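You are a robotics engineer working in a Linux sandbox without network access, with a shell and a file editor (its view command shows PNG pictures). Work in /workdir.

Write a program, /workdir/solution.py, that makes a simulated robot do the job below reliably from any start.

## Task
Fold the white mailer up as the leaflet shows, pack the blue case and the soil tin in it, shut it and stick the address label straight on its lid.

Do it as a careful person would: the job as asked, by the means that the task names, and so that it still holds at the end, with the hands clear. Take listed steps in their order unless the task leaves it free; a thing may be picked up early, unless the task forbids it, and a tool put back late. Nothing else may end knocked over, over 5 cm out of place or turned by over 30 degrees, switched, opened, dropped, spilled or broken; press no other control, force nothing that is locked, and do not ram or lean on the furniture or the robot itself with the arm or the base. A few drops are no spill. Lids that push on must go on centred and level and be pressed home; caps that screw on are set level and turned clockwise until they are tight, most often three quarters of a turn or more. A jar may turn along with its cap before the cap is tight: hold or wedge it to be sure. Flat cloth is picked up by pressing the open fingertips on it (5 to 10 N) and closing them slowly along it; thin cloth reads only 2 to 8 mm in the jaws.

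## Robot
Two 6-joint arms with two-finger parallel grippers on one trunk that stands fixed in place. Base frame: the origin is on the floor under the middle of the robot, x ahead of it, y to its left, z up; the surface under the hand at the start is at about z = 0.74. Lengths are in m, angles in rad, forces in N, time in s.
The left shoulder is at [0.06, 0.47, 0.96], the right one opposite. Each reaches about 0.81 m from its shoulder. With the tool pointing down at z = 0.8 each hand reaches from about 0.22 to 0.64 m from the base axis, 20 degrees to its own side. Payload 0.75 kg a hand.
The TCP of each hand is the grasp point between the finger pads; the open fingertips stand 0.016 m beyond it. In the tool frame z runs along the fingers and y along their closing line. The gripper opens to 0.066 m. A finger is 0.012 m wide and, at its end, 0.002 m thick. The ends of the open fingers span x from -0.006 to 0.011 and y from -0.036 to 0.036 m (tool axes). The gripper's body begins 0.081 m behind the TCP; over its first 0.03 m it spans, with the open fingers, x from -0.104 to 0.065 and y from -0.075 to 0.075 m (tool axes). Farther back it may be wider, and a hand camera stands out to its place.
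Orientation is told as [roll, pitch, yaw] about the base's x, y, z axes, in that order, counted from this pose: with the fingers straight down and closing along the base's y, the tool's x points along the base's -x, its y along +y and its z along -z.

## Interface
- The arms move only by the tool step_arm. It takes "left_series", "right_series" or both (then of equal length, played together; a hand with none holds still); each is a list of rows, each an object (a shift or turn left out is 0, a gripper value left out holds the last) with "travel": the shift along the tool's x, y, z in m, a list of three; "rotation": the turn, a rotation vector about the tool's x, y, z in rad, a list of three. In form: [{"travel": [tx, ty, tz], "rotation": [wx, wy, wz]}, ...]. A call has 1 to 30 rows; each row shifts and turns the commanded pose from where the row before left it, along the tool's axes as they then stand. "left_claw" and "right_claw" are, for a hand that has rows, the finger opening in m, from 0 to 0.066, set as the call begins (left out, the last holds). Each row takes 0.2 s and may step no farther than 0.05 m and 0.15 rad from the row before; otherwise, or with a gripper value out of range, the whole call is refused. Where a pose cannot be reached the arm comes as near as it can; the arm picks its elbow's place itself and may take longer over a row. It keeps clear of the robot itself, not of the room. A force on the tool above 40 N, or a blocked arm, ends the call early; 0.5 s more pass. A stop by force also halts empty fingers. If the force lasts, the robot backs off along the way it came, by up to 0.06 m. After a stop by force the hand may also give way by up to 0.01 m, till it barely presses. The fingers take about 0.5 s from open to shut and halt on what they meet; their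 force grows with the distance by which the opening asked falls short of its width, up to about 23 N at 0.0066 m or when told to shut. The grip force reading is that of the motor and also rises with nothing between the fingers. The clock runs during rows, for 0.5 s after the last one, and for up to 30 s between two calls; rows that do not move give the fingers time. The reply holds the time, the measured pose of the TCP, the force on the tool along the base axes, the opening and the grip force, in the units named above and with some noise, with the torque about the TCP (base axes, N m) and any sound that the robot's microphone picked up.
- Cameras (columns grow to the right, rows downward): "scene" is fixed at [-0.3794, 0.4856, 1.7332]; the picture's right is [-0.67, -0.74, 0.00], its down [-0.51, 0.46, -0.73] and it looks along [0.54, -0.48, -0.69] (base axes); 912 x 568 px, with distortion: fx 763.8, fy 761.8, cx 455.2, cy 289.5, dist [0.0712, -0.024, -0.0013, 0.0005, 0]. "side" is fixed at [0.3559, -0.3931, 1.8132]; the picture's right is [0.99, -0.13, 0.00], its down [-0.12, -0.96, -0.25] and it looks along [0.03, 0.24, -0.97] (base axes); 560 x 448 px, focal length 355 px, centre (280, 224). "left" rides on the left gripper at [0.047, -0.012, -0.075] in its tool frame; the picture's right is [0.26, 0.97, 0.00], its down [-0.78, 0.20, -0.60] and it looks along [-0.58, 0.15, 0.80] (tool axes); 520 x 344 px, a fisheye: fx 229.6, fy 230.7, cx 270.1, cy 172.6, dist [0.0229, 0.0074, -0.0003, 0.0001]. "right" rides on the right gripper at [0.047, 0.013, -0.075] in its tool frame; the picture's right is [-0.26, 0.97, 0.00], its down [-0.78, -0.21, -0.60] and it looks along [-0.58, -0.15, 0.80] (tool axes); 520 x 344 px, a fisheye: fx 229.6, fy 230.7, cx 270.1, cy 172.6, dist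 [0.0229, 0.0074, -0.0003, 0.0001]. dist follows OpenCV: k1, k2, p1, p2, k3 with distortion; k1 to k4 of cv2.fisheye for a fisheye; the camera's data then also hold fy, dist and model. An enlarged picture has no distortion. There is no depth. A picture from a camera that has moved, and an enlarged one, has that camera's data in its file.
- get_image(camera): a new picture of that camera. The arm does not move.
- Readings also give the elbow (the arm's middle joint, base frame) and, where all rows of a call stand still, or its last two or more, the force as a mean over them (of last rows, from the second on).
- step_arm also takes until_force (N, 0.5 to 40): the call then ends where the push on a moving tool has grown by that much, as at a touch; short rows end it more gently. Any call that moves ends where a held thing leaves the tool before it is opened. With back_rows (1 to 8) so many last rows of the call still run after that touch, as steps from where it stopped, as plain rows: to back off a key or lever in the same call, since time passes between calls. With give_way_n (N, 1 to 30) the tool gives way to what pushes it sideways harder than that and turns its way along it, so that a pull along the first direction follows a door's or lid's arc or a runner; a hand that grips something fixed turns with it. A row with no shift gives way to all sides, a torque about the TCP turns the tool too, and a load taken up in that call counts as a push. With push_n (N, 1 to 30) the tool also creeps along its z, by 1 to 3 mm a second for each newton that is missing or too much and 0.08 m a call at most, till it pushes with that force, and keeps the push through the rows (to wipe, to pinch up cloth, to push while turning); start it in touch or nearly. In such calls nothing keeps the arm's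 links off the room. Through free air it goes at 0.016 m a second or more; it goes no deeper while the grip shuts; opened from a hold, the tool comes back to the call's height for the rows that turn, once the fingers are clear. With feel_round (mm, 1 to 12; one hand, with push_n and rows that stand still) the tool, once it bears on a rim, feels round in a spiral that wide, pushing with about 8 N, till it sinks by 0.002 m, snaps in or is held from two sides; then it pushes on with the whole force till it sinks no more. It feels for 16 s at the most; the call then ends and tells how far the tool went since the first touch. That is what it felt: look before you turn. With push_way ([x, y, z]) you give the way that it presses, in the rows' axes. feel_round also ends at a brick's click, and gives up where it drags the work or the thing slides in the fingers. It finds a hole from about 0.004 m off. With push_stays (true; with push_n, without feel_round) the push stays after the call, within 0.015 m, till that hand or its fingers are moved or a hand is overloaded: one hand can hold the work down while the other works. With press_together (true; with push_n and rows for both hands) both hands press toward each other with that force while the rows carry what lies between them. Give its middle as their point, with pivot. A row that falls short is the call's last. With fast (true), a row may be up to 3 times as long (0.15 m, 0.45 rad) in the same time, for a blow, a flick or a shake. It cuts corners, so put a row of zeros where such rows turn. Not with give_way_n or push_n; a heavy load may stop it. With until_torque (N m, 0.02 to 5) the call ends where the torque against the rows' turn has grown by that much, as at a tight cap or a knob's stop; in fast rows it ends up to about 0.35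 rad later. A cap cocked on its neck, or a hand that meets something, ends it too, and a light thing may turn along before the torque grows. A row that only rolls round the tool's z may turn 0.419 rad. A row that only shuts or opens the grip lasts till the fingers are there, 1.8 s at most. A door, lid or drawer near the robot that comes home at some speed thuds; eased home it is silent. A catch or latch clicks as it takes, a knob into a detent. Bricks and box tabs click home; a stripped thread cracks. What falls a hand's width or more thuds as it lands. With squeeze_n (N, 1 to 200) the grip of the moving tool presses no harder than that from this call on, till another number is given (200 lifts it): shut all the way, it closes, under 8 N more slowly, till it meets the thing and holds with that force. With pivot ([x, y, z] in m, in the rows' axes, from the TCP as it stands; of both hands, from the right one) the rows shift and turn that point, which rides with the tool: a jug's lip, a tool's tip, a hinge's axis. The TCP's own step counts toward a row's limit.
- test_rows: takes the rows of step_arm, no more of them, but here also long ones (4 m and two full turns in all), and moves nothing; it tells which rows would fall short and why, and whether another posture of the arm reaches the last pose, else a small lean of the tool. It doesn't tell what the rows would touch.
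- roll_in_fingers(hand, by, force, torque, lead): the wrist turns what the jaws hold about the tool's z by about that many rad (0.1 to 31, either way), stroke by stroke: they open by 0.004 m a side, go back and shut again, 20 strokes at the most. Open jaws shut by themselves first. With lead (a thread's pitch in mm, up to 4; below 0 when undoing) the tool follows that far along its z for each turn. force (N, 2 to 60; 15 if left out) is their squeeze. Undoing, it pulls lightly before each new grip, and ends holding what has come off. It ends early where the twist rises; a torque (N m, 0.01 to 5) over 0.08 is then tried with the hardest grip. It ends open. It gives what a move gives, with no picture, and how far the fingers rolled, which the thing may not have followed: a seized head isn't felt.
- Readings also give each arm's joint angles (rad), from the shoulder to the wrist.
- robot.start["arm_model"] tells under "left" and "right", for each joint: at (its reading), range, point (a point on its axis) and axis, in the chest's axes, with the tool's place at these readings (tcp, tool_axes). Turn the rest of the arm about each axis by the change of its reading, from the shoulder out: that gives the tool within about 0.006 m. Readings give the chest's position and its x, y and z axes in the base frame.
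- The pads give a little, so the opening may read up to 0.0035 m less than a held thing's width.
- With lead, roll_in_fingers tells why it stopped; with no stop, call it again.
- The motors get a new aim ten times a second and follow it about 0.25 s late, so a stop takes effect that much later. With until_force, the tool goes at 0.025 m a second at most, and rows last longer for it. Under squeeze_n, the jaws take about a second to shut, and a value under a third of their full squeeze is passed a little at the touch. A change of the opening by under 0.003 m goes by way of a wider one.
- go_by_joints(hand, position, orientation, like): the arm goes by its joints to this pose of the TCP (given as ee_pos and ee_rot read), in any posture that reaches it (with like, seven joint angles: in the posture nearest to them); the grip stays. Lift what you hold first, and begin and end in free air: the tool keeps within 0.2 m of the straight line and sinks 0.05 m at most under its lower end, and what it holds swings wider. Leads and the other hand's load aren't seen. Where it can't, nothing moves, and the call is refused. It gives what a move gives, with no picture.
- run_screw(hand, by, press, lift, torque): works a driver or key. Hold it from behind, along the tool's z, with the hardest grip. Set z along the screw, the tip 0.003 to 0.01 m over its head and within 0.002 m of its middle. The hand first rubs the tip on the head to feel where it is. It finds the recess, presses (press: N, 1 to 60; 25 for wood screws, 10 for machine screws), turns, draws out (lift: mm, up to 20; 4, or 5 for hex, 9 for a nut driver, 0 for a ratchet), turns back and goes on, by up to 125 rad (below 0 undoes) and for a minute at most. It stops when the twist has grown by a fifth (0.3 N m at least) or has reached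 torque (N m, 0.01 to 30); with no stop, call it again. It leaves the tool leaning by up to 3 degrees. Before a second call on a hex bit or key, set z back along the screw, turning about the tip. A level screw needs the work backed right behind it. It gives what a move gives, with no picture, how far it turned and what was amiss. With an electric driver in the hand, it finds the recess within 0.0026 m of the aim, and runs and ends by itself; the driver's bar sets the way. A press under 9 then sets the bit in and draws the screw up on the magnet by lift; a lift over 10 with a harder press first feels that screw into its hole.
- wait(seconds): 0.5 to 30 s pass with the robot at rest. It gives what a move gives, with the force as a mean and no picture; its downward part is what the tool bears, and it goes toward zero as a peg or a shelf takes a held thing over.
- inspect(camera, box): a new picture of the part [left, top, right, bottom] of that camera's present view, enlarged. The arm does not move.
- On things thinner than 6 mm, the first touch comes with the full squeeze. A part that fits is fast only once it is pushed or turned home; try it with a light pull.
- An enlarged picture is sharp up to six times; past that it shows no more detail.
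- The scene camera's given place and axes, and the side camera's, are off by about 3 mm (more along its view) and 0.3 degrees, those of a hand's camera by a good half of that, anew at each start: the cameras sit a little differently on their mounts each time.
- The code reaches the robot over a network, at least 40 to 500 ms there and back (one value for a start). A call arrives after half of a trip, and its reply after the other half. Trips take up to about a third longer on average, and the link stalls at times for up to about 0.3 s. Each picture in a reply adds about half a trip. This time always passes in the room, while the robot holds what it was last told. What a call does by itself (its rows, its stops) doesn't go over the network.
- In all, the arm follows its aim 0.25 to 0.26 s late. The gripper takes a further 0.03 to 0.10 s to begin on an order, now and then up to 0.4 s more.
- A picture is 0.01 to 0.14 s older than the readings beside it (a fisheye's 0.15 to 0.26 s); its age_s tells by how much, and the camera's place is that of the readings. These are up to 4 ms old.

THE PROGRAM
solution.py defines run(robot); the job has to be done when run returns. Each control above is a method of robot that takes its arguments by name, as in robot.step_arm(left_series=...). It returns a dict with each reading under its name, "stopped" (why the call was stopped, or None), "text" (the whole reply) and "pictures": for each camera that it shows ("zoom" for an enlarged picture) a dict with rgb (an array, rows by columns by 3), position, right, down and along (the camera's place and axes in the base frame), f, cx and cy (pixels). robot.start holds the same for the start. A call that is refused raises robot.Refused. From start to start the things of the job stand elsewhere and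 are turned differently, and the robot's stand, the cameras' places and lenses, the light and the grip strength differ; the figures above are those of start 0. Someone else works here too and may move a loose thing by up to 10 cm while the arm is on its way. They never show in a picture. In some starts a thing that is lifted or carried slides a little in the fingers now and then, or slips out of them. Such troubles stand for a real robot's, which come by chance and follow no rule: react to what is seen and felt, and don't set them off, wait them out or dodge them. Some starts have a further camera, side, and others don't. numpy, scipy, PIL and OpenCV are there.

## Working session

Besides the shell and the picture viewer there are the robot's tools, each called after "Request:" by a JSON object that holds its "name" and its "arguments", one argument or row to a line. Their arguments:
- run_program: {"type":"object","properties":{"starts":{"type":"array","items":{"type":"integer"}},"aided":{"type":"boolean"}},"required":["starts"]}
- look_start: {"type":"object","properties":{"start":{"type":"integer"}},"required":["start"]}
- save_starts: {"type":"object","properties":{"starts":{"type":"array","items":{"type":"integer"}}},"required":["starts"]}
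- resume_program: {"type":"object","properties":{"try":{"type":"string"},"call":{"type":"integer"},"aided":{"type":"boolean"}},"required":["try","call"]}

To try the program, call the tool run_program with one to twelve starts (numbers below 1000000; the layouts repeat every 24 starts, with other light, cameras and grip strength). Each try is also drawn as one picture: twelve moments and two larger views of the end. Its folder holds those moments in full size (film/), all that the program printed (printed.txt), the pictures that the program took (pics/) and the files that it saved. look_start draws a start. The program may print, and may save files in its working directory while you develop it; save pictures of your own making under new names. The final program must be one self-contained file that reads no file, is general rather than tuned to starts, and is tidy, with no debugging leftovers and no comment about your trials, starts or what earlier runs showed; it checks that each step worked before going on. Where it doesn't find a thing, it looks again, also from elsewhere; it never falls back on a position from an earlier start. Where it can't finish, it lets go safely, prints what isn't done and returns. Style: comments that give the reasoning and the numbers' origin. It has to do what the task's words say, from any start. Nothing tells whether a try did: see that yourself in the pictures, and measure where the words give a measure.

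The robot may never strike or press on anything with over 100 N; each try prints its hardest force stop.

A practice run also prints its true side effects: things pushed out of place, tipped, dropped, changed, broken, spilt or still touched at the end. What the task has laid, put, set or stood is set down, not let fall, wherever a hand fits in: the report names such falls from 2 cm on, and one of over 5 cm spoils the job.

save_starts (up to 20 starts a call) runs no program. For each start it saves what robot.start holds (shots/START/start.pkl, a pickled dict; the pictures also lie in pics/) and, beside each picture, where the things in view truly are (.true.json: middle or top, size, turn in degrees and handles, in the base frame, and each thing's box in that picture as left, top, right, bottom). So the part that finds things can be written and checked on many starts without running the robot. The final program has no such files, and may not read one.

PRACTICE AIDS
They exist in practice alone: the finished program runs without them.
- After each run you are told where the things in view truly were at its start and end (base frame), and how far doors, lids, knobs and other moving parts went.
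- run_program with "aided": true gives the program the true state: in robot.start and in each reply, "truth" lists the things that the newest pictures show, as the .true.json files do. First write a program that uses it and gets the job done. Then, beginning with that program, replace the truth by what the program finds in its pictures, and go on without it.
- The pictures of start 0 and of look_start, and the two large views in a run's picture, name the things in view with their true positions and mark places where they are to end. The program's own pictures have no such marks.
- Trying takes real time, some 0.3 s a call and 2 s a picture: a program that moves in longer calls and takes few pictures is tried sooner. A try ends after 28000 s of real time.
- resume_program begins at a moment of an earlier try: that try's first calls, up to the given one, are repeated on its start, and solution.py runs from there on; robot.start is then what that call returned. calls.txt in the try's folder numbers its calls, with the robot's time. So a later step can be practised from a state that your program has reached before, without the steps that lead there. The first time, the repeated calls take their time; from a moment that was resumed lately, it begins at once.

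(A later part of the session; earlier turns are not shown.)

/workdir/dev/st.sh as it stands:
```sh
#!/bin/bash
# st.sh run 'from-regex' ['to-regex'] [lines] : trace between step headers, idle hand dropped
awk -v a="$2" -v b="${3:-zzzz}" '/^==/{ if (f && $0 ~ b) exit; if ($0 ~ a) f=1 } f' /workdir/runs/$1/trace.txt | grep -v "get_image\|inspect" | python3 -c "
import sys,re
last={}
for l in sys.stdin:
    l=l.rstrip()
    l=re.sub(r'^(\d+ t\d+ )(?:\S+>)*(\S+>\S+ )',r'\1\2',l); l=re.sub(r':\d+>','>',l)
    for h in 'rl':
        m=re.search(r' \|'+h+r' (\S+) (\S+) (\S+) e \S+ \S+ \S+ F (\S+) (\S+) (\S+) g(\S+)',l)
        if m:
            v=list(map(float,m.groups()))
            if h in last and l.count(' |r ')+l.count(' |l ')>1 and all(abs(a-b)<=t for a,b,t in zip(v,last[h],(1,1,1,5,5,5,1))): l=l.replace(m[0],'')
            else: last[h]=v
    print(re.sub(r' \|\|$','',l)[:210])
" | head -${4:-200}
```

```bash
cd /workdir; dev/st.sh 088_start245 'crease the tuck' zzz 150; ls runs/088_start245 | head -30
```

```text
== 499 t736 crease the tuck flap
   way 0
500 t740 approach>fly:945 |l -90 -19 81 e -1 -1 -2 F 0 0 0 g27.5
501 t745 approach>fly:945 |r 110 84 211 e 0 1 0 F 2 -2 0 g40.0
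   LOOK 417 21 -100 err [-0.5  1.4  0.1] L=-1(0) agree 246/325 cpu 0.8
506 t747 approach>arrive:911 |l -90 -18 80 e 0 0 -3 F 2 2 -2 g27.5
507 t748 approach>arrive:915 |l -89 -18 84 e 1 0 1 F -1 0 -3 g27.5
508 t749 grasp>arrive:911 |l -90 -16 37 e 0 2 -1 F -1 2 2 g27.5
509 t750 hold_side>grasp:1088 |l -90 -16 37 e 0 2 -1 F 2 3 -2 g8.7
510 t751 crease_tuck>hold_side:1358 |l -90 -17 37 e -1 1 -1 F 0 3 6 g8.7 || box 412 20 -100
511 t753 grasp>arrive:911 |r 50 81 212 e 0 -4 2 F 3 -2 2 g40.0
512 t754 grasp>arrive:915 |r 50 85 210 e 0 -1 0 F 2 -3 1 g40.0
513 t755 crease_tuck>grasp:1088 |r 50 85 210 e 0 0 0 F -1 0 1 g2.0
514 t760 crease_tuck:1503 |r 49 42 164 e -1 -2 0 F 3 -4 3 g2.0 || box 413 21 -99 rW=-2 T=108
515 t762 crease_tuck:1504 |r 48 50 197 e -2 -1 0 F -1 -1 1 g2.0 || T=58
516 t763 crease_tuck>let_go:1362 |r 51 53 197 e 1 2 0 F -3 2 -2 g24.1
517 t764 crease_tuck>let_go:1363 |r 121 53 195 e 1 2 -2 F -1 2 -3 g24.1
518 t765 crease_tuck>let_go:1362 |l -89 -20 36 e 0 -2 -2 F 1 0 -3 g27.5
519 t766 crease_tuck>let_go:1363 |l -88 -31 88 e 2 0 1 F 2 3 -2 g27.5
520 t771 park>fly:945 |r 378 -24 192 e -2 0 2 F -1 2 0 g65.5
521 t773 withdraw>fly:945 |l -210 -20 173 e 0 0 3 F 2 3 -1 g27.5
   LOOK 416 21 -99 err [-0.   0.4 -0. ] T=58(57) agree 225/259 cpu 0.4
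== 523 t773 crease the wings and the lid
   way 0
524 t778 approach>fly:945 |r 160 83 178 e 1 2 -1 F 2 -4 1 g39.4
525 t782 approach>fly:945 |l -161 82 182 e -2 1 3 F -1 -3 -1 g39.7
   LOOK 417 21 -99 err [ 0.5  1.1 -0.3] agree 138/189 cpu 0.4
529 t783 approach>arrive:911 |r 158 83 180 e -1 2 2 F 0 -1 -1 g39.4 |l -160 82 179 e -1 1 1 F -1 -6 0 g39.7
530 t784 approach>arrive:915 |l -160 78 174 e -1 -3 -4 F 0 1 0 g39.7
531 t785 approach>arrive:915 |r 159 80 177 e 0 -1 -1 F -1 1 -2 g39.4 |l -160 79 176 e -1 -2 -3 F -1 -4 -1 g39.7
532 t787 grasp>arrive:911 |l -118 76 134 e 1 0 1 F 0 1 0 g39.7
533 t788 crease_wings>grasp:1088 |l -118 75 133 e 1 0 -1 F 0 3 4 g2.0
534 t790 grasp>arrive:911 |r 119 77 133 e -1 1 0 F 2 -2 0 g39.4
535 t791 crease_wing>grasp:1088 |r 119 75 134 e -1 0 1 F -4 5 0 g2.0 || rW=0
536 t796 crease_wings>crease_wing:1525 |r 71 41 139 e 0 1 1 F 7 -2 1 g2.0 || rW=108
537 t798 crease_wings>crease_wing:1526 |r 102 44 139 e 0 0 1 F -5 3 0 g2.0 || rW=58
538 t799 crease_wing>let_go:1362 |r 102 44 138 e 0 0 0 F 0 0 1 g24.1 || box 411 21 -100
539 t800 crease_wing>let_go:1363 |r 125 20 187 e 2 3 0 F -3 2 0 g24.1
540 t805 crease_wing>fly:945 |r 141 70 137 e 1 -1 1 F 2 -3 0 g42.0
541 t806 crease_wing>arrive:911 |r 105 71 121 e 0 0 0 F 2 -3 1 g42.0
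542 t809 crease_wing>push:1540 |r 56 61 127 e -8 -8 6 F 4 -3 0 g42.3 |l -116 77 136 e 4 2 3 F -2 -1 0 g2.0 || box 419 15 -97 tilt2 lW=-2 L=-2 rW=127
543 t810 crease_wing>push:1540 |r 55 57 123 e -8 -8 1 F -2 2 -2 g28.1 |l -111 74 136 e 8 -1 2 F 0 4 -1 g2.0 || box 409 17 -100 tilt1 lW=0 rW=146
544 t812 crease_wing>push:1540 |r 53 60 123 e -5 -6 2 F 3 -3 0 g22.3 |l -113 74 135 e 7 -2 1 F 1 7 -1 g2.0 || tilt1 rW=153
545 t813 crease_wing>push:1540 |r 49 64 121 e -3 -6 0 F -4 2 0 g7.0 |l -117 73 133 e 3 -3 -1 F 4 4 -1 g2.0 || box 407 22 -101 rW=172
546 t816 crease_wing>wait:907
547 t816 grasp>arrive:911 |l -117 74 134 e 3 -2 0 F 2 -6 0 g2.0
548 t817 grasp>arrive:915 |l -117 74 133 e 3 -1 -1 F 3 1 4 g2.0
549 t818 grasp>arrive:915 |l -117 76 134 e 3 1 0 F 3 1 0 g2.0 || box 409 24 -102 lW=2
550 t820 crease_wing>grasp:1088 |l -117 74 133 e 3 -1 -1 F 5 5 0 g2.0 || box 407 24 -102
551 t825 crease_wings>crease_wing:1525 |l -68 38 138 e 3 -2 0 F -3 -3 -1 g2.0 || box 408 21 -101 lW=109
552 t827 crease_wings>crease_wing:1526 |l -99 44 138 e 3 0 0 F 4 4 -2 g2.0 || lW=60
553 t829 crease_wing>let_go:1362 |l -100 45 138 e 2 1 0 F 0 -1 0 g24.1 || lW=58
554 t830 crease_wing>let_go:1363 |l -125 19 187 e -2 2 0 F 1 4 -1 g24.1
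555 t836 crease_wing>fly:945 |l -146 72 134 e -6 1 -1 F 0 1 0 g42.0 || box 409 21 -102
556 t837 crease_wing>arrive:911 |l -105 68 122 e 1 -2 1 F -1 -5 1 g42.0
557 t838 crease_wing>arrive:915 |l -108 74 121 e -2 3 0 F 0 -1 0 g42.0
558 t839 crease_wing>arrive:915 |l -108 71 120 e -3 0 -1 F 1 5 -1 g42.0
559 t842 crease_wing>push:1540 |r 47 69 123 e -5 -2 2 F 3 -1 0 g6.7 |l -47 61 128 e 17 -8 7 F -2 -2 1 g42.6 || box 417 27 -104 tilt1 lW=127
560 t844 crease_wing>push:1540 |r 44 63 123 e -8 -7 2 F -2 2 -2 g6.7 |l -48 60 126 e 15 -6 4 F 2 3 -3 g28.7 || box 411 29 -103 tilt1 lW=147
561 t845 crease_wing>push:1540 |l -48 63 125 e 11 -3 4 F 0 -5 1 g22.0 || box 409 28 -102 lW=154 L=-1
562 t846 crease_wing>push:1540 |r 47 65 121 e -5 -6 0 F -4 3 0 g6.7 |l -47 68 122 e 5 -3 1 F 2 5 0 g7.2 || box 408 25 -101 lW=172
563 t849 crease_wing>wait:907
564 t850 crease_wings:1567 |l -47 67 122 e 5 -4 1 F 5 3 4 g7.2 || box 408 23 -100
565 t853 crease_wings:1567 |r 49 19 102 e -3 -4 -2 F 1 0 6 g6.7 |l -49 20 103 e 3 -2 -1 F -1 -1 8 g7.0 || box 410 23 -100 tilt1 L=50
566 t854 crease_wings:1567 |r 50 43 119 e -2 -3 1 F 0 -1 -1 g6.7 |l -48 45 120 e 4 -1 2 F 1 -4 1 g7.0 || tilt1 L=21
567 t856 crease_wings:1572 |r 51 23 110 e -1 -2 -2 F -3 2 -2 g66.1 |l -49 27 111 e 3 2 -1 F 1 4 -1 g65.8 || box 415 22 -101 lW=103 rW=104
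568 t858 crease_wings:1574 |r 151 25 140 e -1 0 -2 F -1 2 -2 g66.1 |l -152 30 142 e 0 5 0 F 0 4 -2 g65.8
569 t862 park>fly:945 |r 381 -25 193 e 1 1 3 F 1 0 -2 g66.1
570 t866 park>fly:945 |l -310 -137 193 e 1 2 3 F 1 3 0 g65.8
   LOOK 419 21 -101 err [ 0.5 -0.3  0.1] BW=84(84) L=20(20) rW=100(104) lW=100(103) agree 140/156 cpu 1.0
== 572 t866 shut the lid
   way 0
573 t873 approach>fly:945 |r -14 1 226 e 1 0 -1 F 6 -3 -2 g0.0
574 t878 approach>fly:945 |l -52 80 146 e 0 -3 -2 F 0 1 2 g0.0
   LOOK 419 21 -101 err [ 0.4 -0.1 -0. ] agree 117/133 cpu 0.4
578 t879 approach>arrive:911 |l -53 81 145 e -1 -2 -4 F -1 -2 1 g0.0
579 t880 approach>arrive:915 |r -15 -1 226 e 0 -2 0 F 2 -1 -1 g0.0 |l -51 81 147 e 1 -1 -1 F -2 -7 0 g0.0
580 t881 approach>arrive:915 |l -52 82 148 e 0 0 0 F -3 -7 0 g0.0
581 t882 shut>arrive:911 |r -15 -1 194 e 0 -2 0 F -5 3 2 g0.0 |l -30 64 98 e 2 -1 -2 F 0 1 2 g0.0
582 t883 shut>arrive:915 |r -15 0 189 e 0 -1 -5 F -4 1 0 g0.0 |l -32 65 97 e 0 0 -3 F 2 5 -1 g0.0 || L=23
583 t884 shut>arrive:915 |r -16 0 197 e -1 -1 3 F 1 -1 -1 g0.0 |l -31 64 99 e 1 -1 -1 F 2 5 -2 g0.0
584 t887 shut:1610 |r -13 -24 151 e 2 4 -4 F -4 1 2 g0.0 |l -31 51 96 e 1 1 0 F 2 7 0 g0.0 || L=36 T=78
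585 t889 shut:1610 |r -11 -39 99 e 4 7 -7 F -1 -3 4 g0.0 |l -32 41 92 e 0 2 2 F 1 7 2 g0.0 || L=53 T=116
586 t890 shut:1610 |r -13 -43 84 e 2 5 -5 F 4 -6 2 g0.0 |l -33 37 88 e -1 2 2 F 1 8 3 g0.0 || L=61
587 t892 shut:1610 |r -12 -43 67 e 3 8 -5 F 0 -5 1 g0.0 |l -34 34 80 e -2 3 -1 F 3 10 3 g0.0 || box 419 18 -97 L=74
588 t893 shut:1610 |r -12 -44 56 e 3 9 -5 F -1 -4 1 g0.0 |l -34 32 77 e -2 2 -1 F 2 9 4 g0.0 || L=80
589 t894 shut:1615 |r -11 -50 53 e 4 9 -9 F -9 5 -5 g0.0 |l -33 30 70 e -1 4 2 F 1 5 19 g0.0 || L=90 T=110
590 t896 shut:1616 |r -14 -89 78 e 1 -2 -7 F -4 1 -1 g0.0 |l -31 24 64 e 1 -2 0 F -1 -2 20 g0.0 || box 415 19 -97 L=99 T=82
591 t897 shut:1618 |r 24 -90 132 e -1 -3 -3 F -4 1 -1 g0.0 |l -94 28 147 e -2 3 3 F 1 4 -1 g0.0 || L=55 T=66
592 t900 withdraw>fly:945 |r 207 -20 173 e -3 0 3 F -3 1 0 g0.0
593 t904 park>fly:945 |l -306 -143 196 e 0 7 6 F 0 2 1 g66.1
   LOOK 419 20 -97 unsure err [0.3 0.2 0. ] L=55(55) agree 155/189 cpu 1.4
596 t909 review>fly:945 |r 208 28 177 e 0 2 -3 F 3 -3 -1 g66.1
597 t912 review>fly:945 |l -204 -18 181 e 5 8 1 F -2 -4 0 g66.1
   LOOK 419 20 -97 unsure err [0.5 0.1 0.1] L=55(55?) agree 302/393 cpu 2.8
== 601 t912 shut the lid #2
   way 0
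602 t920 approach>fly:945 |r -16 -52 152 e -1 1 0 F 4 -2 0 g0.0
603 t922 approach>fly:945 |l -51 61 136 e 1 0 -1 F -2 -5 1 g0.0
   LOOK 419 19 -97 err [ 0.7 -0.9 -0. ] agree 130/182 cpu 0.4
607 t924 approach>arrive:911 |r -15 -53 151 e 0 0 -1 F -3 3 0 g0.0
608 t925 shut>arrive:911 |r -17 -56 117 e -2 -3 -3 F 0 0 2 g0.0 |l -31 38 90 e 1 -3 -2 F 0 1 2 g0.0 || box 416 20 -97 L=59
609 t926 shut>arrive:915 |r -15 -58 114 e 0 -4 -5 F -5 2 0 g0.0 |l -31 42 93 e 1 1 1 F -2 -3 1 g0.0
610 t927 shut>arrive:915 |r -16 -54 118 e -1 -1 -1 F -1 0 -1 g0.0
611 t929 shut:1610 |r -15 -62 82 e 0 0 0 F 0 0 2 g0.0 |l -32 31 82 e 0 -1 0 F 2 4 -1 g0.0 || box 420 19 -98 L=76
612 t931 shut:1610 |r -12 -34 108 e 3 12 4 F 3 -1 0 g0.0 |l -31 34 82 e 1 -5 -7 F -1 1 1 g0.0 || L=74
613 t932 shut:1610 |r -9 -35 90 e 6 13 2 F 0 -1 2 g0.0 |l -30 26 77 e 2 -9 -8 F 1 3 0 g0.0 || L=82
614 t933 shut:1610 |r -11 -37 77 e 4 14 4 F 1 0 5 g0.0 |l -32 22 72 e 0 -9 -9 F 0 2 0 g0.0 || L=89 T=42
615 t934 shut:1610 |r -11 -38 69 e 4 15 9 F 2 -1 6 g0.0 |l -31 19 68 e 1 -10 -9 F 1 4 1 g0.0 || L=93 T=21
616 t936 shut:1615 |r -13 -52 64 e 2 7 2 F -4 2 0 g0.0 |l -29 21 66 e 3 -5 -1 F 0 3 16 g0.0 || L=95 T=6
617 t937 shut:1616 |r -15 -86 84 e 0 1 -1 F -4 2 -1 g0.0 |l -31 22 63 e 1 -4 -1 F 1 1 17 g0.0 || L=99 T=-26
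618 t939 shut:1618 |r 25 -86 135 e 0 1 0 F -4 2 0 g0.0 |l -91 28 142 e 1 2 -2 F 2 3 -1 g0.0 || box 418 20 -96 L=59 T=2
619 t941 withdraw>fly:945 |r 209 -18 173 e -1 2 3 F -3 1 -1 g0.0 || L=55
620 t945 park>fly:945 |l -318 -127 196 e -1 2 6 F 2 2 0 g66.1
   LOOK 422 20 -96 unsure err [ 0.1  0.8 -0.1] L=55(55) agree 131/155 cpu 1.6
623 t951 review>fly:945 |r 209 20 181 e 0 1 1 F 2 -3 0 g65.5
624 t954 review>fly:945 |l -206 -23 179 e 2 1 -1 F -2 -3 -1 g66.1
   LOOK 422 20 -96 unsure err [ 0.2  0.5 -0.1] L=55(55?) agree 293/369 cpu 2.8
== 628 t954 shut the lid #3
   way 0
629 t962 approach>fly:945 |r -15 -51 154 e 0 2 3 F 5 -2 -1 g0.0 || L=58
630 t964 approach>fly:945 |l -52 60 135 e 0 -1 -2 F -2 -5 0 g0.0
   LOOK 423 19 -96 unsure err [ 0.8 -0.  -0.2] agree 106/198 cpu 1.2
634 t966 approach>arrive:911 |r -13 -53 147 e 2 0 -4 F -2 0 2 g0.0 |l -52 62 135 e 0 0 -1 F -1 -6 1 g0.0 || L=61
635 t967 approach>arrive:915 |r -16 -54 154 e -1 -1 2 F 4 -2 -1 g0.0 || L=59
636 t968 approach>arrive:915 |r -16 -54 151 e -1 0 0 F -2 1 1 g0.0
637 t969 shut>arrive:911 |r -15 -53 121 e 0 0 2 F -1 0 2 g0.0 |l -31 39 89 e 1 -2 -3 F 0 0 1 g0.0 || L=70
638 t970 shut>arrive:915 |r -15 -52 119 e 0 1 0 F 5 -2 0 g0.0 |l -32 42 91 e 0 0 -2 F -2 -4 0 g0.0
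639 t971 shut>arrive:915 |l -33 41 88 e -1 -1 -5 F 3 5 -2 g0.0
640 t974 shut:1610 |r -15 -61 81 e 0 1 0 F 0 1 2 g0.0 |l -35 30 77 e -3 -1 -4 F 2 5 -2 g0.0 || L=88
641 t976 shut:1610 |r -11 -38 103 e 4 8 0 F 5 -1 0 g0.0 |l -33 33 79 e -1 -5 -10 F -3 -4 1 g0.0 || L=75
642 t977 shut:1610 |r -11 -37 89 e 4 12 1 F 0 1 1 g0.0 |l -34 28 75 e -2 -7 -10 F 2 6 -1 g0.0 || L=82
643 t978 shut:1610 |r -11 -38 74 e 4 13 2 F -1 1 2 g0.0 |l -32 21 71 e 0 -10 -10 F 2 4 -1 g0.0 || L=90
644 t979 shut:1610 |r -11 -39 64 e 4 13 4 F 0 1 2 g0.0 |l -33 22 67 e -1 -8 -10 F 1 4 0 g0.0 || L=96
645 t981 shut:1615 |r -13 -53 61 e 2 6 -1 F -3 2 0 g0.0 |l -32 20 64 e 0 -6 -4 F 2 2 13 g0.0 || L=99 T=-24
646 t982 shut:1616 |r -15 -86 84 e 0 1 -2 F -4 2 -1 g0.0 || T=-31
647 t984 shut:1618 |r 22 -87 135 e -3 0 0 F -5 1 -1 g0.0 |l -93 28 147 e -1 2 3 F 3 5 0 g0.0 || box 418 18 -94 L=68 T=1
648 t986 withdraw>fly:945 |r 208 -18 175 e -2 2 5 F -3 1 -1 g0.0 || box 419 15 -93 L=54
649 t990 park>fly:945 |l -319 -126 195 e 0 2 5 F 1 3 0 g65.8
   LOOK 423 16 -93 unsure err [ 0.1  0.9 -0.2] L=54(54) agree 137/153 cpu 1.6
652 t995 review>fly:945 |r 210 7 178 e 0 0 -2 F 2 -3 -1 g65.5
653 t999 review>fly:945 |l -211 -11 179 e -1 2 -1 F -2 -4 -1 g65.8
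   LOOK 423 15 -92 unsure err [0.1 0.1 0.1] L=54(54?) agree 287/374 cpu 2.8
== 657 t999 shut the lid #4
END calls 657 t 999 pics 187 lBE=90 lW=102 lR=80 lO=90 lI=99 BW=84 L=54 lFE=90 rI=99 rR=80 rO=90 rBE=90 rFE=90 rW=103 FW=84
calls.txt
ck112.pkl
ck127.pkl
ck143.pkl
ck158.pkl
ck181.pkl
ck195.pkl
ck219.pkl
ck241.pkl
ck263.pkl
ck276.pkl
ck342.pkl
ck356.pkl
ck399.pkl
ck429.pkl
ck43.pkl
ck466.pkl
ck499.pkl
ck523.pkl
ck572.pkl
ck601.pkl
ck628.pkl
ck63.pkl
ck657.pkl
ck76.pkl
ck89.pkl
film
film.png
find404.pkl
find428.pkl
```

```bash
cd /workdir; cat src/p7*.py
```

```text
# ---------------------------------------------------------------------------------------------
# Packing, shutting and labelling
# ---------------------------------------------------------------------------------------------

def find(rig, thing, hand):
    """Looks for a loose thing round where it was last seen, then farther round and from other places."""
    centre, views, first = thing.frame.p, [], rig.goal(hand)
    # Drawn back toward its camera's side, the hand looks past its fingers and hides less.
    for span, shift in ((100, None), (180, (70, 0, -35)), (180, (10, 60, -50)), (180, (10, -60, -50))):
        if shift:
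            with suppress(Setback):
                rig.fly(hand, first @ Pose(shift))
        views += [rig.zoom(name, centre + block((-span, span), (-span, span), (0, 20))) for name in rig.wide]
        views = [view for view in views if view] + [rig.picture(hand.name)]
        score, frame = spot(views, thing, centre, span, centre[2])
        if score > thing.least:
            if thing is not rig.label:
                frame = spot(views, thing, frame.p, 20, support(rig, frame.p))[1]
            thing.frame = frame
            return
    raise Setback(f"the {thing.name} is not to be seen where it was")


def support(rig, place):
    """The height of what lies under a place: the mailer's floor, the board or the table."""
    if (np.abs(rig.mailer.frame().inverse()(place)[:2]) < (85, 58)).all():
        return CARD
    return BOARD if rig.ground.above(place * (1, 1, 0)) < 0 else 0.0


def berth(rig, thing):
    """Where a thing goes in the tray, and tool axes that can put it there.

    The wings and the tuck flap need the 15 mm along the side and front walls. The case lies in
    front, so that the gripper's rail clears the standing lid; over the tin the hand leans forward.
    """
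    if thing is rig.case:
        return Pose((0, -18, CARD)), [lean(1, out, closing=Y, bulk=s * X) for out in (20, 10, 30) for s in (-1, 1)]
    return Pose((22, 27, CARD)), [lean(1, 0, forward) for forward in (22, 30)]


def choose_grip(rig, thing):
    """The hand's pose on a thing, and relative to it, that is reached best at both ends of the way."""
    hand, (target, axes) = rig.hands[1], berth(rig, thing)
    other = cKDTree((rig.tin if thing is rig.case else rig.case).points())
    tray, options = cKDTree(rig.mailer.points()), []
    for R, yaw, tip in itertools.product(axes, range(0, 360, 15 if thing.round else 180), (0, -12, 12, -24, 24)):
        grip = fingertip(5 * Z, R, ZERO, 0)
        # Tipping the jaws sideways is a last resort; the thing then rights itself between them.
        pose = thing.frame @ flat(0, 0, yaw) @ Pose(abs(tip) / 3 * Z, turn(np.cross(R[:, 1], Z), tip)) @ grip
        body = pose(gripper_points(thing.size[1] + 16))
        room = min(other.query(body)[0].min(), tray.query(body)[0].min(), rig.ground.above(pose(GRIPPER)).min(), 10)
        way = stack([pose, pose + 70 * Z, rig.frame @ target @ grip + 80 * Z])
        reach, roll = min(hand.leeway(way).min(), 20), np.ptp(hand.joints(way)[:, 5])
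        options.append((reach + 10 * min(reach, 0) + 3 * room - abs(tip) - 4 * roll, pose, grip))
    return max(options, key=lambda option: option[0])[1:]


def pick_up(rig, thing):
    """The right hand takes the case or the tin off the board."""
    hand = rig.hands[1]
    for _ in range(4):
        seen, pose = thing.frame.p, rig.frame.inverse() @ choose_grip(rig, thing)[0]
        rig.fly(hand, pose + 70 * Z, claw=66)
        find(rig, thing, hand)
        if np.linalg.norm(thing.frame.p - seen) < 15:
            break
    pose, thing.grip = choose_grip(rig, thing)
    pose = rig.frame.inverse() @ pose
    rig.fly(hand, pose + 35 * Z, claw=min(thing.size[1] + (8 if thing.frame.p[2] == CARD else 24), 66))
    rig.arrive(hand.to())
    rig.go(hand.to(pose), step=12, hold=1)
    rig.go(hand.to(claw=0), hold=4, squeeze=200)
    rig.require(abs(hand.gap + 1.5 - thing.size[1]) < 4, f"the fingers missed the {thing.name}")
    rig.load = Load(hand, thing, hand.goal, hand.goal.inverse()(thing.points()))
    lift(rig, hand, height=30)


def set_down(rig, thing):
    """The thing is carried low until it is beside the tray, and only then lifted over the wall."""
    hand, (target, axes) = rig.hands[1], berth(rig, thing)
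    pose = target @ (thing.grip or fingertip(5 * Z, axes[0], ZERO, 0))
    beside = pose + ((112 + thing.size[0] / 2, -18, CARD) - target.p)
    rig.approach(hand.to(beside + 35 * Z))
    rig.require(hand.gap > thing.size[1] - 6, f"the {thing.name} has left the fingers")
    rig.go(hand.to(beside + (-3, 0, 66), beside + (-20, 0, 78), pose + (15, 0, 78), pose + 66 * Z, pose + 25 * Z))
    rig.arrive(hand.to(pose + 20 * Z))
    press(rig, hand.to(pose, push=-2 * Z))
    rig.load, thing.frame = None, rig.frame @ target
    rig.go(hand.to(claw=thing.size[1] + 6, push=ZERO), hold=3)
    lift(rig, hand, height=80)


def check_packed(rig, thing):
    if thing.frame.p[2] == CARD:
        hand = rig.hands[1]
        rig.fly(hand, Pose((30, -10, 130), lean(1, 10, 20, bulk=Y)), claw=66)
        find(rig, thing, hand)
        target = berth(rig, thing)[0]
        thing.placed = (np.abs((rig.frame.inverse() @ thing.frame).p - target.p) < (18, 9, 1)).all()


def crease_tuck(rig):
    """The right hand grips the tuck flap from the side and twists it to 110 degrees."""
    hand, holder, first = rig.hands[1], side_grip(rig, -1, forward=15), rig.mailer["tuck"]

    def at(angle):
        return on(rig, "tuck", (50, 269.5, 1.5), {"tuck": angle}) @ Pose(R=tool(-X, Z, -Y))

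    rig.approach(hover(holder, 45), hand.to(at(first).back(60), claw=40), creases=["lid"])
    hold_side(rig, holder)
    grasp(rig, hand.to(at(first)))
    rig.go(hand.to(*[at(a) for a in sweep(first, 110, 7.5)]), swing=8, hold=5)
    rig.go(hand.to(*[at(a) for a in sweep(110, 58, 7.5)]), swing=8)
    rig.expect({"tuck": 54})
    let_go(rig, hand, 24, 70)
    let_go(rig, holder.hand)


def wing_grip(rig, s, angle):
    """From above and outside, so that the hand clears the lid while it turns the wing in."""
    return (on(rig, ("wing", s), (119.5 * s, 192, 1.5), {("wing", s): angle})
            @ Pose(R=tool(polar(-Y, -s * X, 41), Z, -s * X)))


def crease_wing(rig, s):
    """Twists a wing in as far as the wrist goes, then squeezes it flat on the lid and stays.

    It has to spring back to more than square to slip in beside the side wall. The other hand
    holds the lid meanwhile, and is told the counterpart of the push.
    """
    hand, other, wing = rig.hands[s], rig.hands[-s], ("wing", s)
    if rig.mailer[wing] < 45:
        grasp(rig, hand.to(wing_grip(rig, s, rig.mailer[wing])))
        rig.go(hand.to(*[wing_grip(rig, s, a) for a in sweep(rig.mailer[wing], 108, 7.5)]), swing=8, hold=8)
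        rig.go(hand.to(*[wing_grip(rig, s, a) for a in sweep(108, 58, 7.5)]), swing=8)
        rig.expect({wing: 57})
        let_go(rig, hand, 24, 60)
    lid, first = on(rig, "lid", ZERO).R, rig.mailer[wing]

    def axes(yaw):
        return lid @ turn(Y, s * yaw) @ tool(polar(-s * X, -Y, 35), Z, -Y)

    def at(angle, gap=42, yaw=12):
        """The front fingertip on the wing's outside; the other finger passes behind the lid."""
        return Pose(on(rig, wing, (112.5 * s, 179, 0), {wing: angle}).p, axes(yaw)) @ Pose(
            -np.sign(axes(yaw)[:, 1] @ lid[:, 2]) * (gap / 2 + 1) * Y)

    def push(poses, force, gap, **options):
        rig.go(hand.to(*poses, claw=gap, push=-s * force * X), other.to(push=0.8 * s * force * X), ramp=True, **options)

    rig.fly(hand, at(first) + (45 * s, 0, 15), claw=42)
    rig.arrive(hand.to(at(first) + 10 * s * X))
    push([at(a) for a in (first, *sweep(first, 120, 12))], 5, 42, step=7)
    push([at(130, 30, 6)], 5, 30, hold=1)
    push([at(142, 22, 6)], 3, 22, hold=1)
    push([Pose(on(rig, "lid", (52 * s, 179, 4.5)).p, axes(0))], 0, 0, hold=4)
    rig.require(hand.gap > 3.5, "the wing slipped from the fingers")
    rig.expect({wing: 172})
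    rig.wait(2)


def crease_wings(rig):
    hands = rig.hands
    grips = {s: wing_grip(rig, s, rig.mailer["wing", s]) for s in SIDES}
    rig.approach(*[hands[s].to(grips[s].back(60), claw=40) for s in SIDES])
    grasp(rig, hands[-1].to(grips[-1]))
    crease_wing(rig, 1)
    if rig.mailer["wing", -1] >= 45:
        let_go(rig, hands[-1], 24, 60)
    crease_wing(rig, -1)
    # A new crease is stiff enough to push the tray about. So while both hands have the lid, they
    # give it a first bend, and press down lest the tray tip instead.
    first, hinge = rig.mailer["lid"], on(rig, "lid", (0, 117, 1.5)).p
    held = {hand: about(hinge, X, -first) @ rig.goal(hand) for hand in hands.values()}
    for start, end, down in ((first, first, 4), (first, 48, 4), (48, 22, 0)):
        rig.go(*[hand.to(*[about(hinge, X, a) @ pose for a in sweep(start, end, 6)], push=-down * Z)
                 for hand, pose in held.items()], step=10, ramp=True, hold=1)
        rig.expect({"lid": end})
    # The jaws open wide and forward, for the wings spring out between them.
    front = on(rig, "lid", ZERO).R[:, 2]
    rig.go(*[hand.to(rig.goal(hand) + 22 * front, claw=66, push=ZERO) for hand in hands.values()], hold=2)
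    rig.expect({("wing", s): 98 for s in SIDES})
    rig.go(*[hand.to(rig.goal(hand) + 48 * s * X, rig.goal(hand) + (100 * s, 0, 30)) for s, hand in hands.items()], step=20)


def behind_lid(rig, angle, off=0):
    """The left fingertips on the lid's outside, 40 mm from its crease, coming from the left."""
    return Pose(on(rig, "lid", (-32, 157, -off), {"lid": angle}).p, tool((0.72, -0.2, -0.66), (0, -0.85, 0.5), Z))


def shut(rig):
    """The right fingertips steer the tuck flap, and by it the lid, in behind the front wall.

    The left ones push on the lid, keep the tray from sliding and press the lid home.
    """
    hand, other = rig.hands[1], rig.hands[-1]
    first, rest = rig.mailer["lid"], rig.mailer["tuck"]

    def flap(lid, tuck):
        return on(rig, "tuck", (-15, 271.5, -2), {"lid": lid, "tuck": tuck}).p

    def force(lid, tuck):
        """The push that balances both creases, at 5.8 N mm per degree of elastic bend."""
        levers = [flap(lid, tuck) - on(rig, name, (0, y, 1.5), {"lid": lid}).p for name, y in (("lid", 117), ("tuck", 231.5))]
        moments = 5.8 * np.array([0.6 * min(lid - first, 9 + 0.42 * lid), tuck - rest])
        return np.r_[0, np.linalg.solve([(-lever[2], lever[1]) for lever in levers], moments)]

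    def axes(forward):
        return lean(1, 22 - 0.4 * forward, forward)

    rig.approach(hand.to(Pose(flap(first, rest) + 40 * Z, axes(5)), claw=0),
                 other.to(behind_lid(rig, first) + (-20, 25, 50), claw=0))
    rig.arrive(hand.to(Pose(flap(first, rest) + 8 * Z, axes(5))), other.to(behind_lid(rig, first, 8)))
    # Each stage: angles of lid and tuck flap to pass through, the right hand's lean, the left one's push.
    for path, forward, backing in (([(first, rest), (first + 8, 62), (first + 14, 75)], 10, 1), ([(48, 88), (54, 97)], 18, 3),
                                   ([(62, 101)], 25, 4), ([(70, 101)], 25, 5), ([(76, 100)], 25, 5)):
        path = [(max(lid, first), max(tuck, rest)) for lid, tuck in path]
        inward = on(rig, "lid", ZERO, {"lid": path[-1][0]}).R[:, 2]
        rig.go(hand.to(*[Pose(flap(*angles), axes(forward)) for angles in path], push=force(*path[-1])),
               other.to(*[behind_lid(rig, lid, 3) for lid, _ in path], push=backing * (inward - 0.3 * Y)),
               step=6, ramp=True)
        rig.expect(dict(zip(("lid", "tuck"), path[-1])))
    start = rig.goal(hand)
    rig.go(hand.to(start + (0, -6, 2), push=ZERO), other.to(behind_lid(rig, 86), push=(0, -1, -8)), ramp=True, step=3)
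    rig.go(hand.to(start + (0, -35, 25)), other.to(behind_lid(rig, 92)), step=10)
    rig.expect({"lid": 97, "tuck": 82})
    rig.go(other.to(rig.goal(other) + 15 * Z, rig.goal(other) + (-60, 0, 80), push=ZERO), hand.to(rig.goal(hand) + (40, 0, 50)))


def square_up(rig):
    """Front and back still lean out by 6 degrees. Pushed upright, they stay by the ears' friction."""
    def at(s, y, z=45):
        return Pose((0, -s * y, z), lean(1, 22, 8) if s > 0 else lean(-1, 28, -10, bulk=Y))

    hands = rig.hands
    rig.approach(*[hand.to(at(s, 85, 100), claw=0) for s, hand in hands.items()])
    rig.arrive(*[hand.to(at(s, 80)) for s, hand in hands.items()])
    rig.go(*[hand.to(at(s, 67), push=8 * s * Y) for s, hand in hands.items()], step=2, hold=4, ramp=True)
    rig.expect({"front": 90, "back": 89, "lid": 93, "tuck": 87})
    rig.go(*[hand.to(at(s, 85, 47), push=ZERO) for s, hand in hands.items()], step=5, ramp=True)
    lift(rig, *hands.values(), height=55)
    rig.squared = True


# The left hand takes the label by the near left corner of the end that stands over the feeder,
# with one finger under it. The fingers point along its width, 30 degrees down.
LABEL_GRIP = Pose((-22, -37, -2), tool(polar(polar(X, Y, 3), -Z, 30), Z, Y))
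LID_TOP = 59.5


def fetch_label(rig):
    hand, label = rig.hands[-1], rig.label

    def at(x=0, y=0, z=0):
        return rig.frame.inverse() @ label.frame @ (LABEL_GRIP + (x, y, z))

    for _ in range(4):
        seen = label.frame.p
        rig.fly(hand, at(-40, 0, 45), claw=22)
        find(rig, label, hand)
        if np.linalg.norm(label.frame.p - seen) < 15:
            break
    rig.arrive(hand.to(at(-40, 0, 45), at(-35)))
    rig.go(hand.to(at()), step=10, hold=1)
    rig.go(hand.to(claw=0), hold=4, squeeze=200)
    rig.load = Load(hand, label, hand.goal, LABEL_GRIP.inverse()(block((-35, 35), (-43, 43), (-40, 0))))
    rig.go(hand.to(at(0, -10, 10)), step=4)         # peeled toward the free end
    rig.go(hand.to(at(0, -20, 60)), step=8)
    view = rig.zoom("scene", label.points())
    if view and spot([view], label, label.frame.p, 4, FEEDER)[0] > 0.5:
        rig.load = None
        raise Setback("the label has stayed on its feeder")


def lay_label(rig):
    """The label hangs at 38 degrees. Its low edge touches first, and the hand unrolls it from there."""
    hand = rig.hands[-1]
    holder = rig.hands[1].to(Pose((22, 0, LID_TOP), lean(1, 20, 5)), claw=0, push=-4 * Z)

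    def at(x, y, z):
        return LABEL_GRIP + (x + 2, y + 1, z + 2 + LID_TOP)

    rig.approach(hand.to(at(11, 0, 65)), holder.hand.to(holder.poses[0] + (70, 0, 60), claw=0))
    rig.arrive(hand.to(at(11, 0, 50)))
    rig.go(hand.to(at(11, 0, 36), at(6, 0, 25), at(2.5, 0, 15), at(0, 0, 6)), step=4, hold=1)
    rig.go(hover(holder, 40))
    press(rig, holder)
    rig.load = None
    rig.go(hand.to(at(0, 0, 8), claw=10), hold=2)
    rig.go(hand.to(at(-10, -6, 8), at(-30, -15, 12), at(-60, -15, 40)), step=8)
    lift(rig, holder.hand, height=50)


def check_labelled(rig):
    """The label is as white as the lid; its print shows that it lies there."""
    area = rig.frame(grid(np.arange(-30, 30), np.arange(-38, 38), [LID_TOP]))
    view = rig.zoom("scene", area)
    white = view.sample(area, view.white)[0]
    rig.label.placed = np.mean(white < 0.7 * np.nanpercentile(white, 80)) > 0.04


def wipe_label(rig):
    """The left fingertips stroke the label from its middle to both sides. The right ones hold the box."""
    hand = rig.hands[-1]
    holder = rig.hands[1].to(Pose((88, 0, 62), lean(1, 46, 5)), claw=0, push=-11 * Z)

    def at(x, y, z=0):
        return fingertip((x, y, LID_TOP + z), lean(-1, 20, 8), -X, 0)

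    rig.approach(hand.to(at(0, 0, 40), claw=0), hover(holder, 45))
    press(rig, holder)
    for y, s in itertools.product((0, 13, 26, 38, -13, -26, -38), SIDES):
        rig.go(hand.to(rig.goal(hand) + 10 * Z, at(-5 * s, y, 10), at(-5 * s, y, 1), push=ZERO))
        rig.go(hand.to(at(-5 * s, y), at(38 * s, y), push=(2 * s, 0, -3)), step=11)
    lift(rig, hand, holder.hand, height=40)
    rig.expect({"back": 86, "lid": 96, "tuck": 83})     # the strokes drag the lid back a little
    rig.wiped, rig.squared = True, False
```

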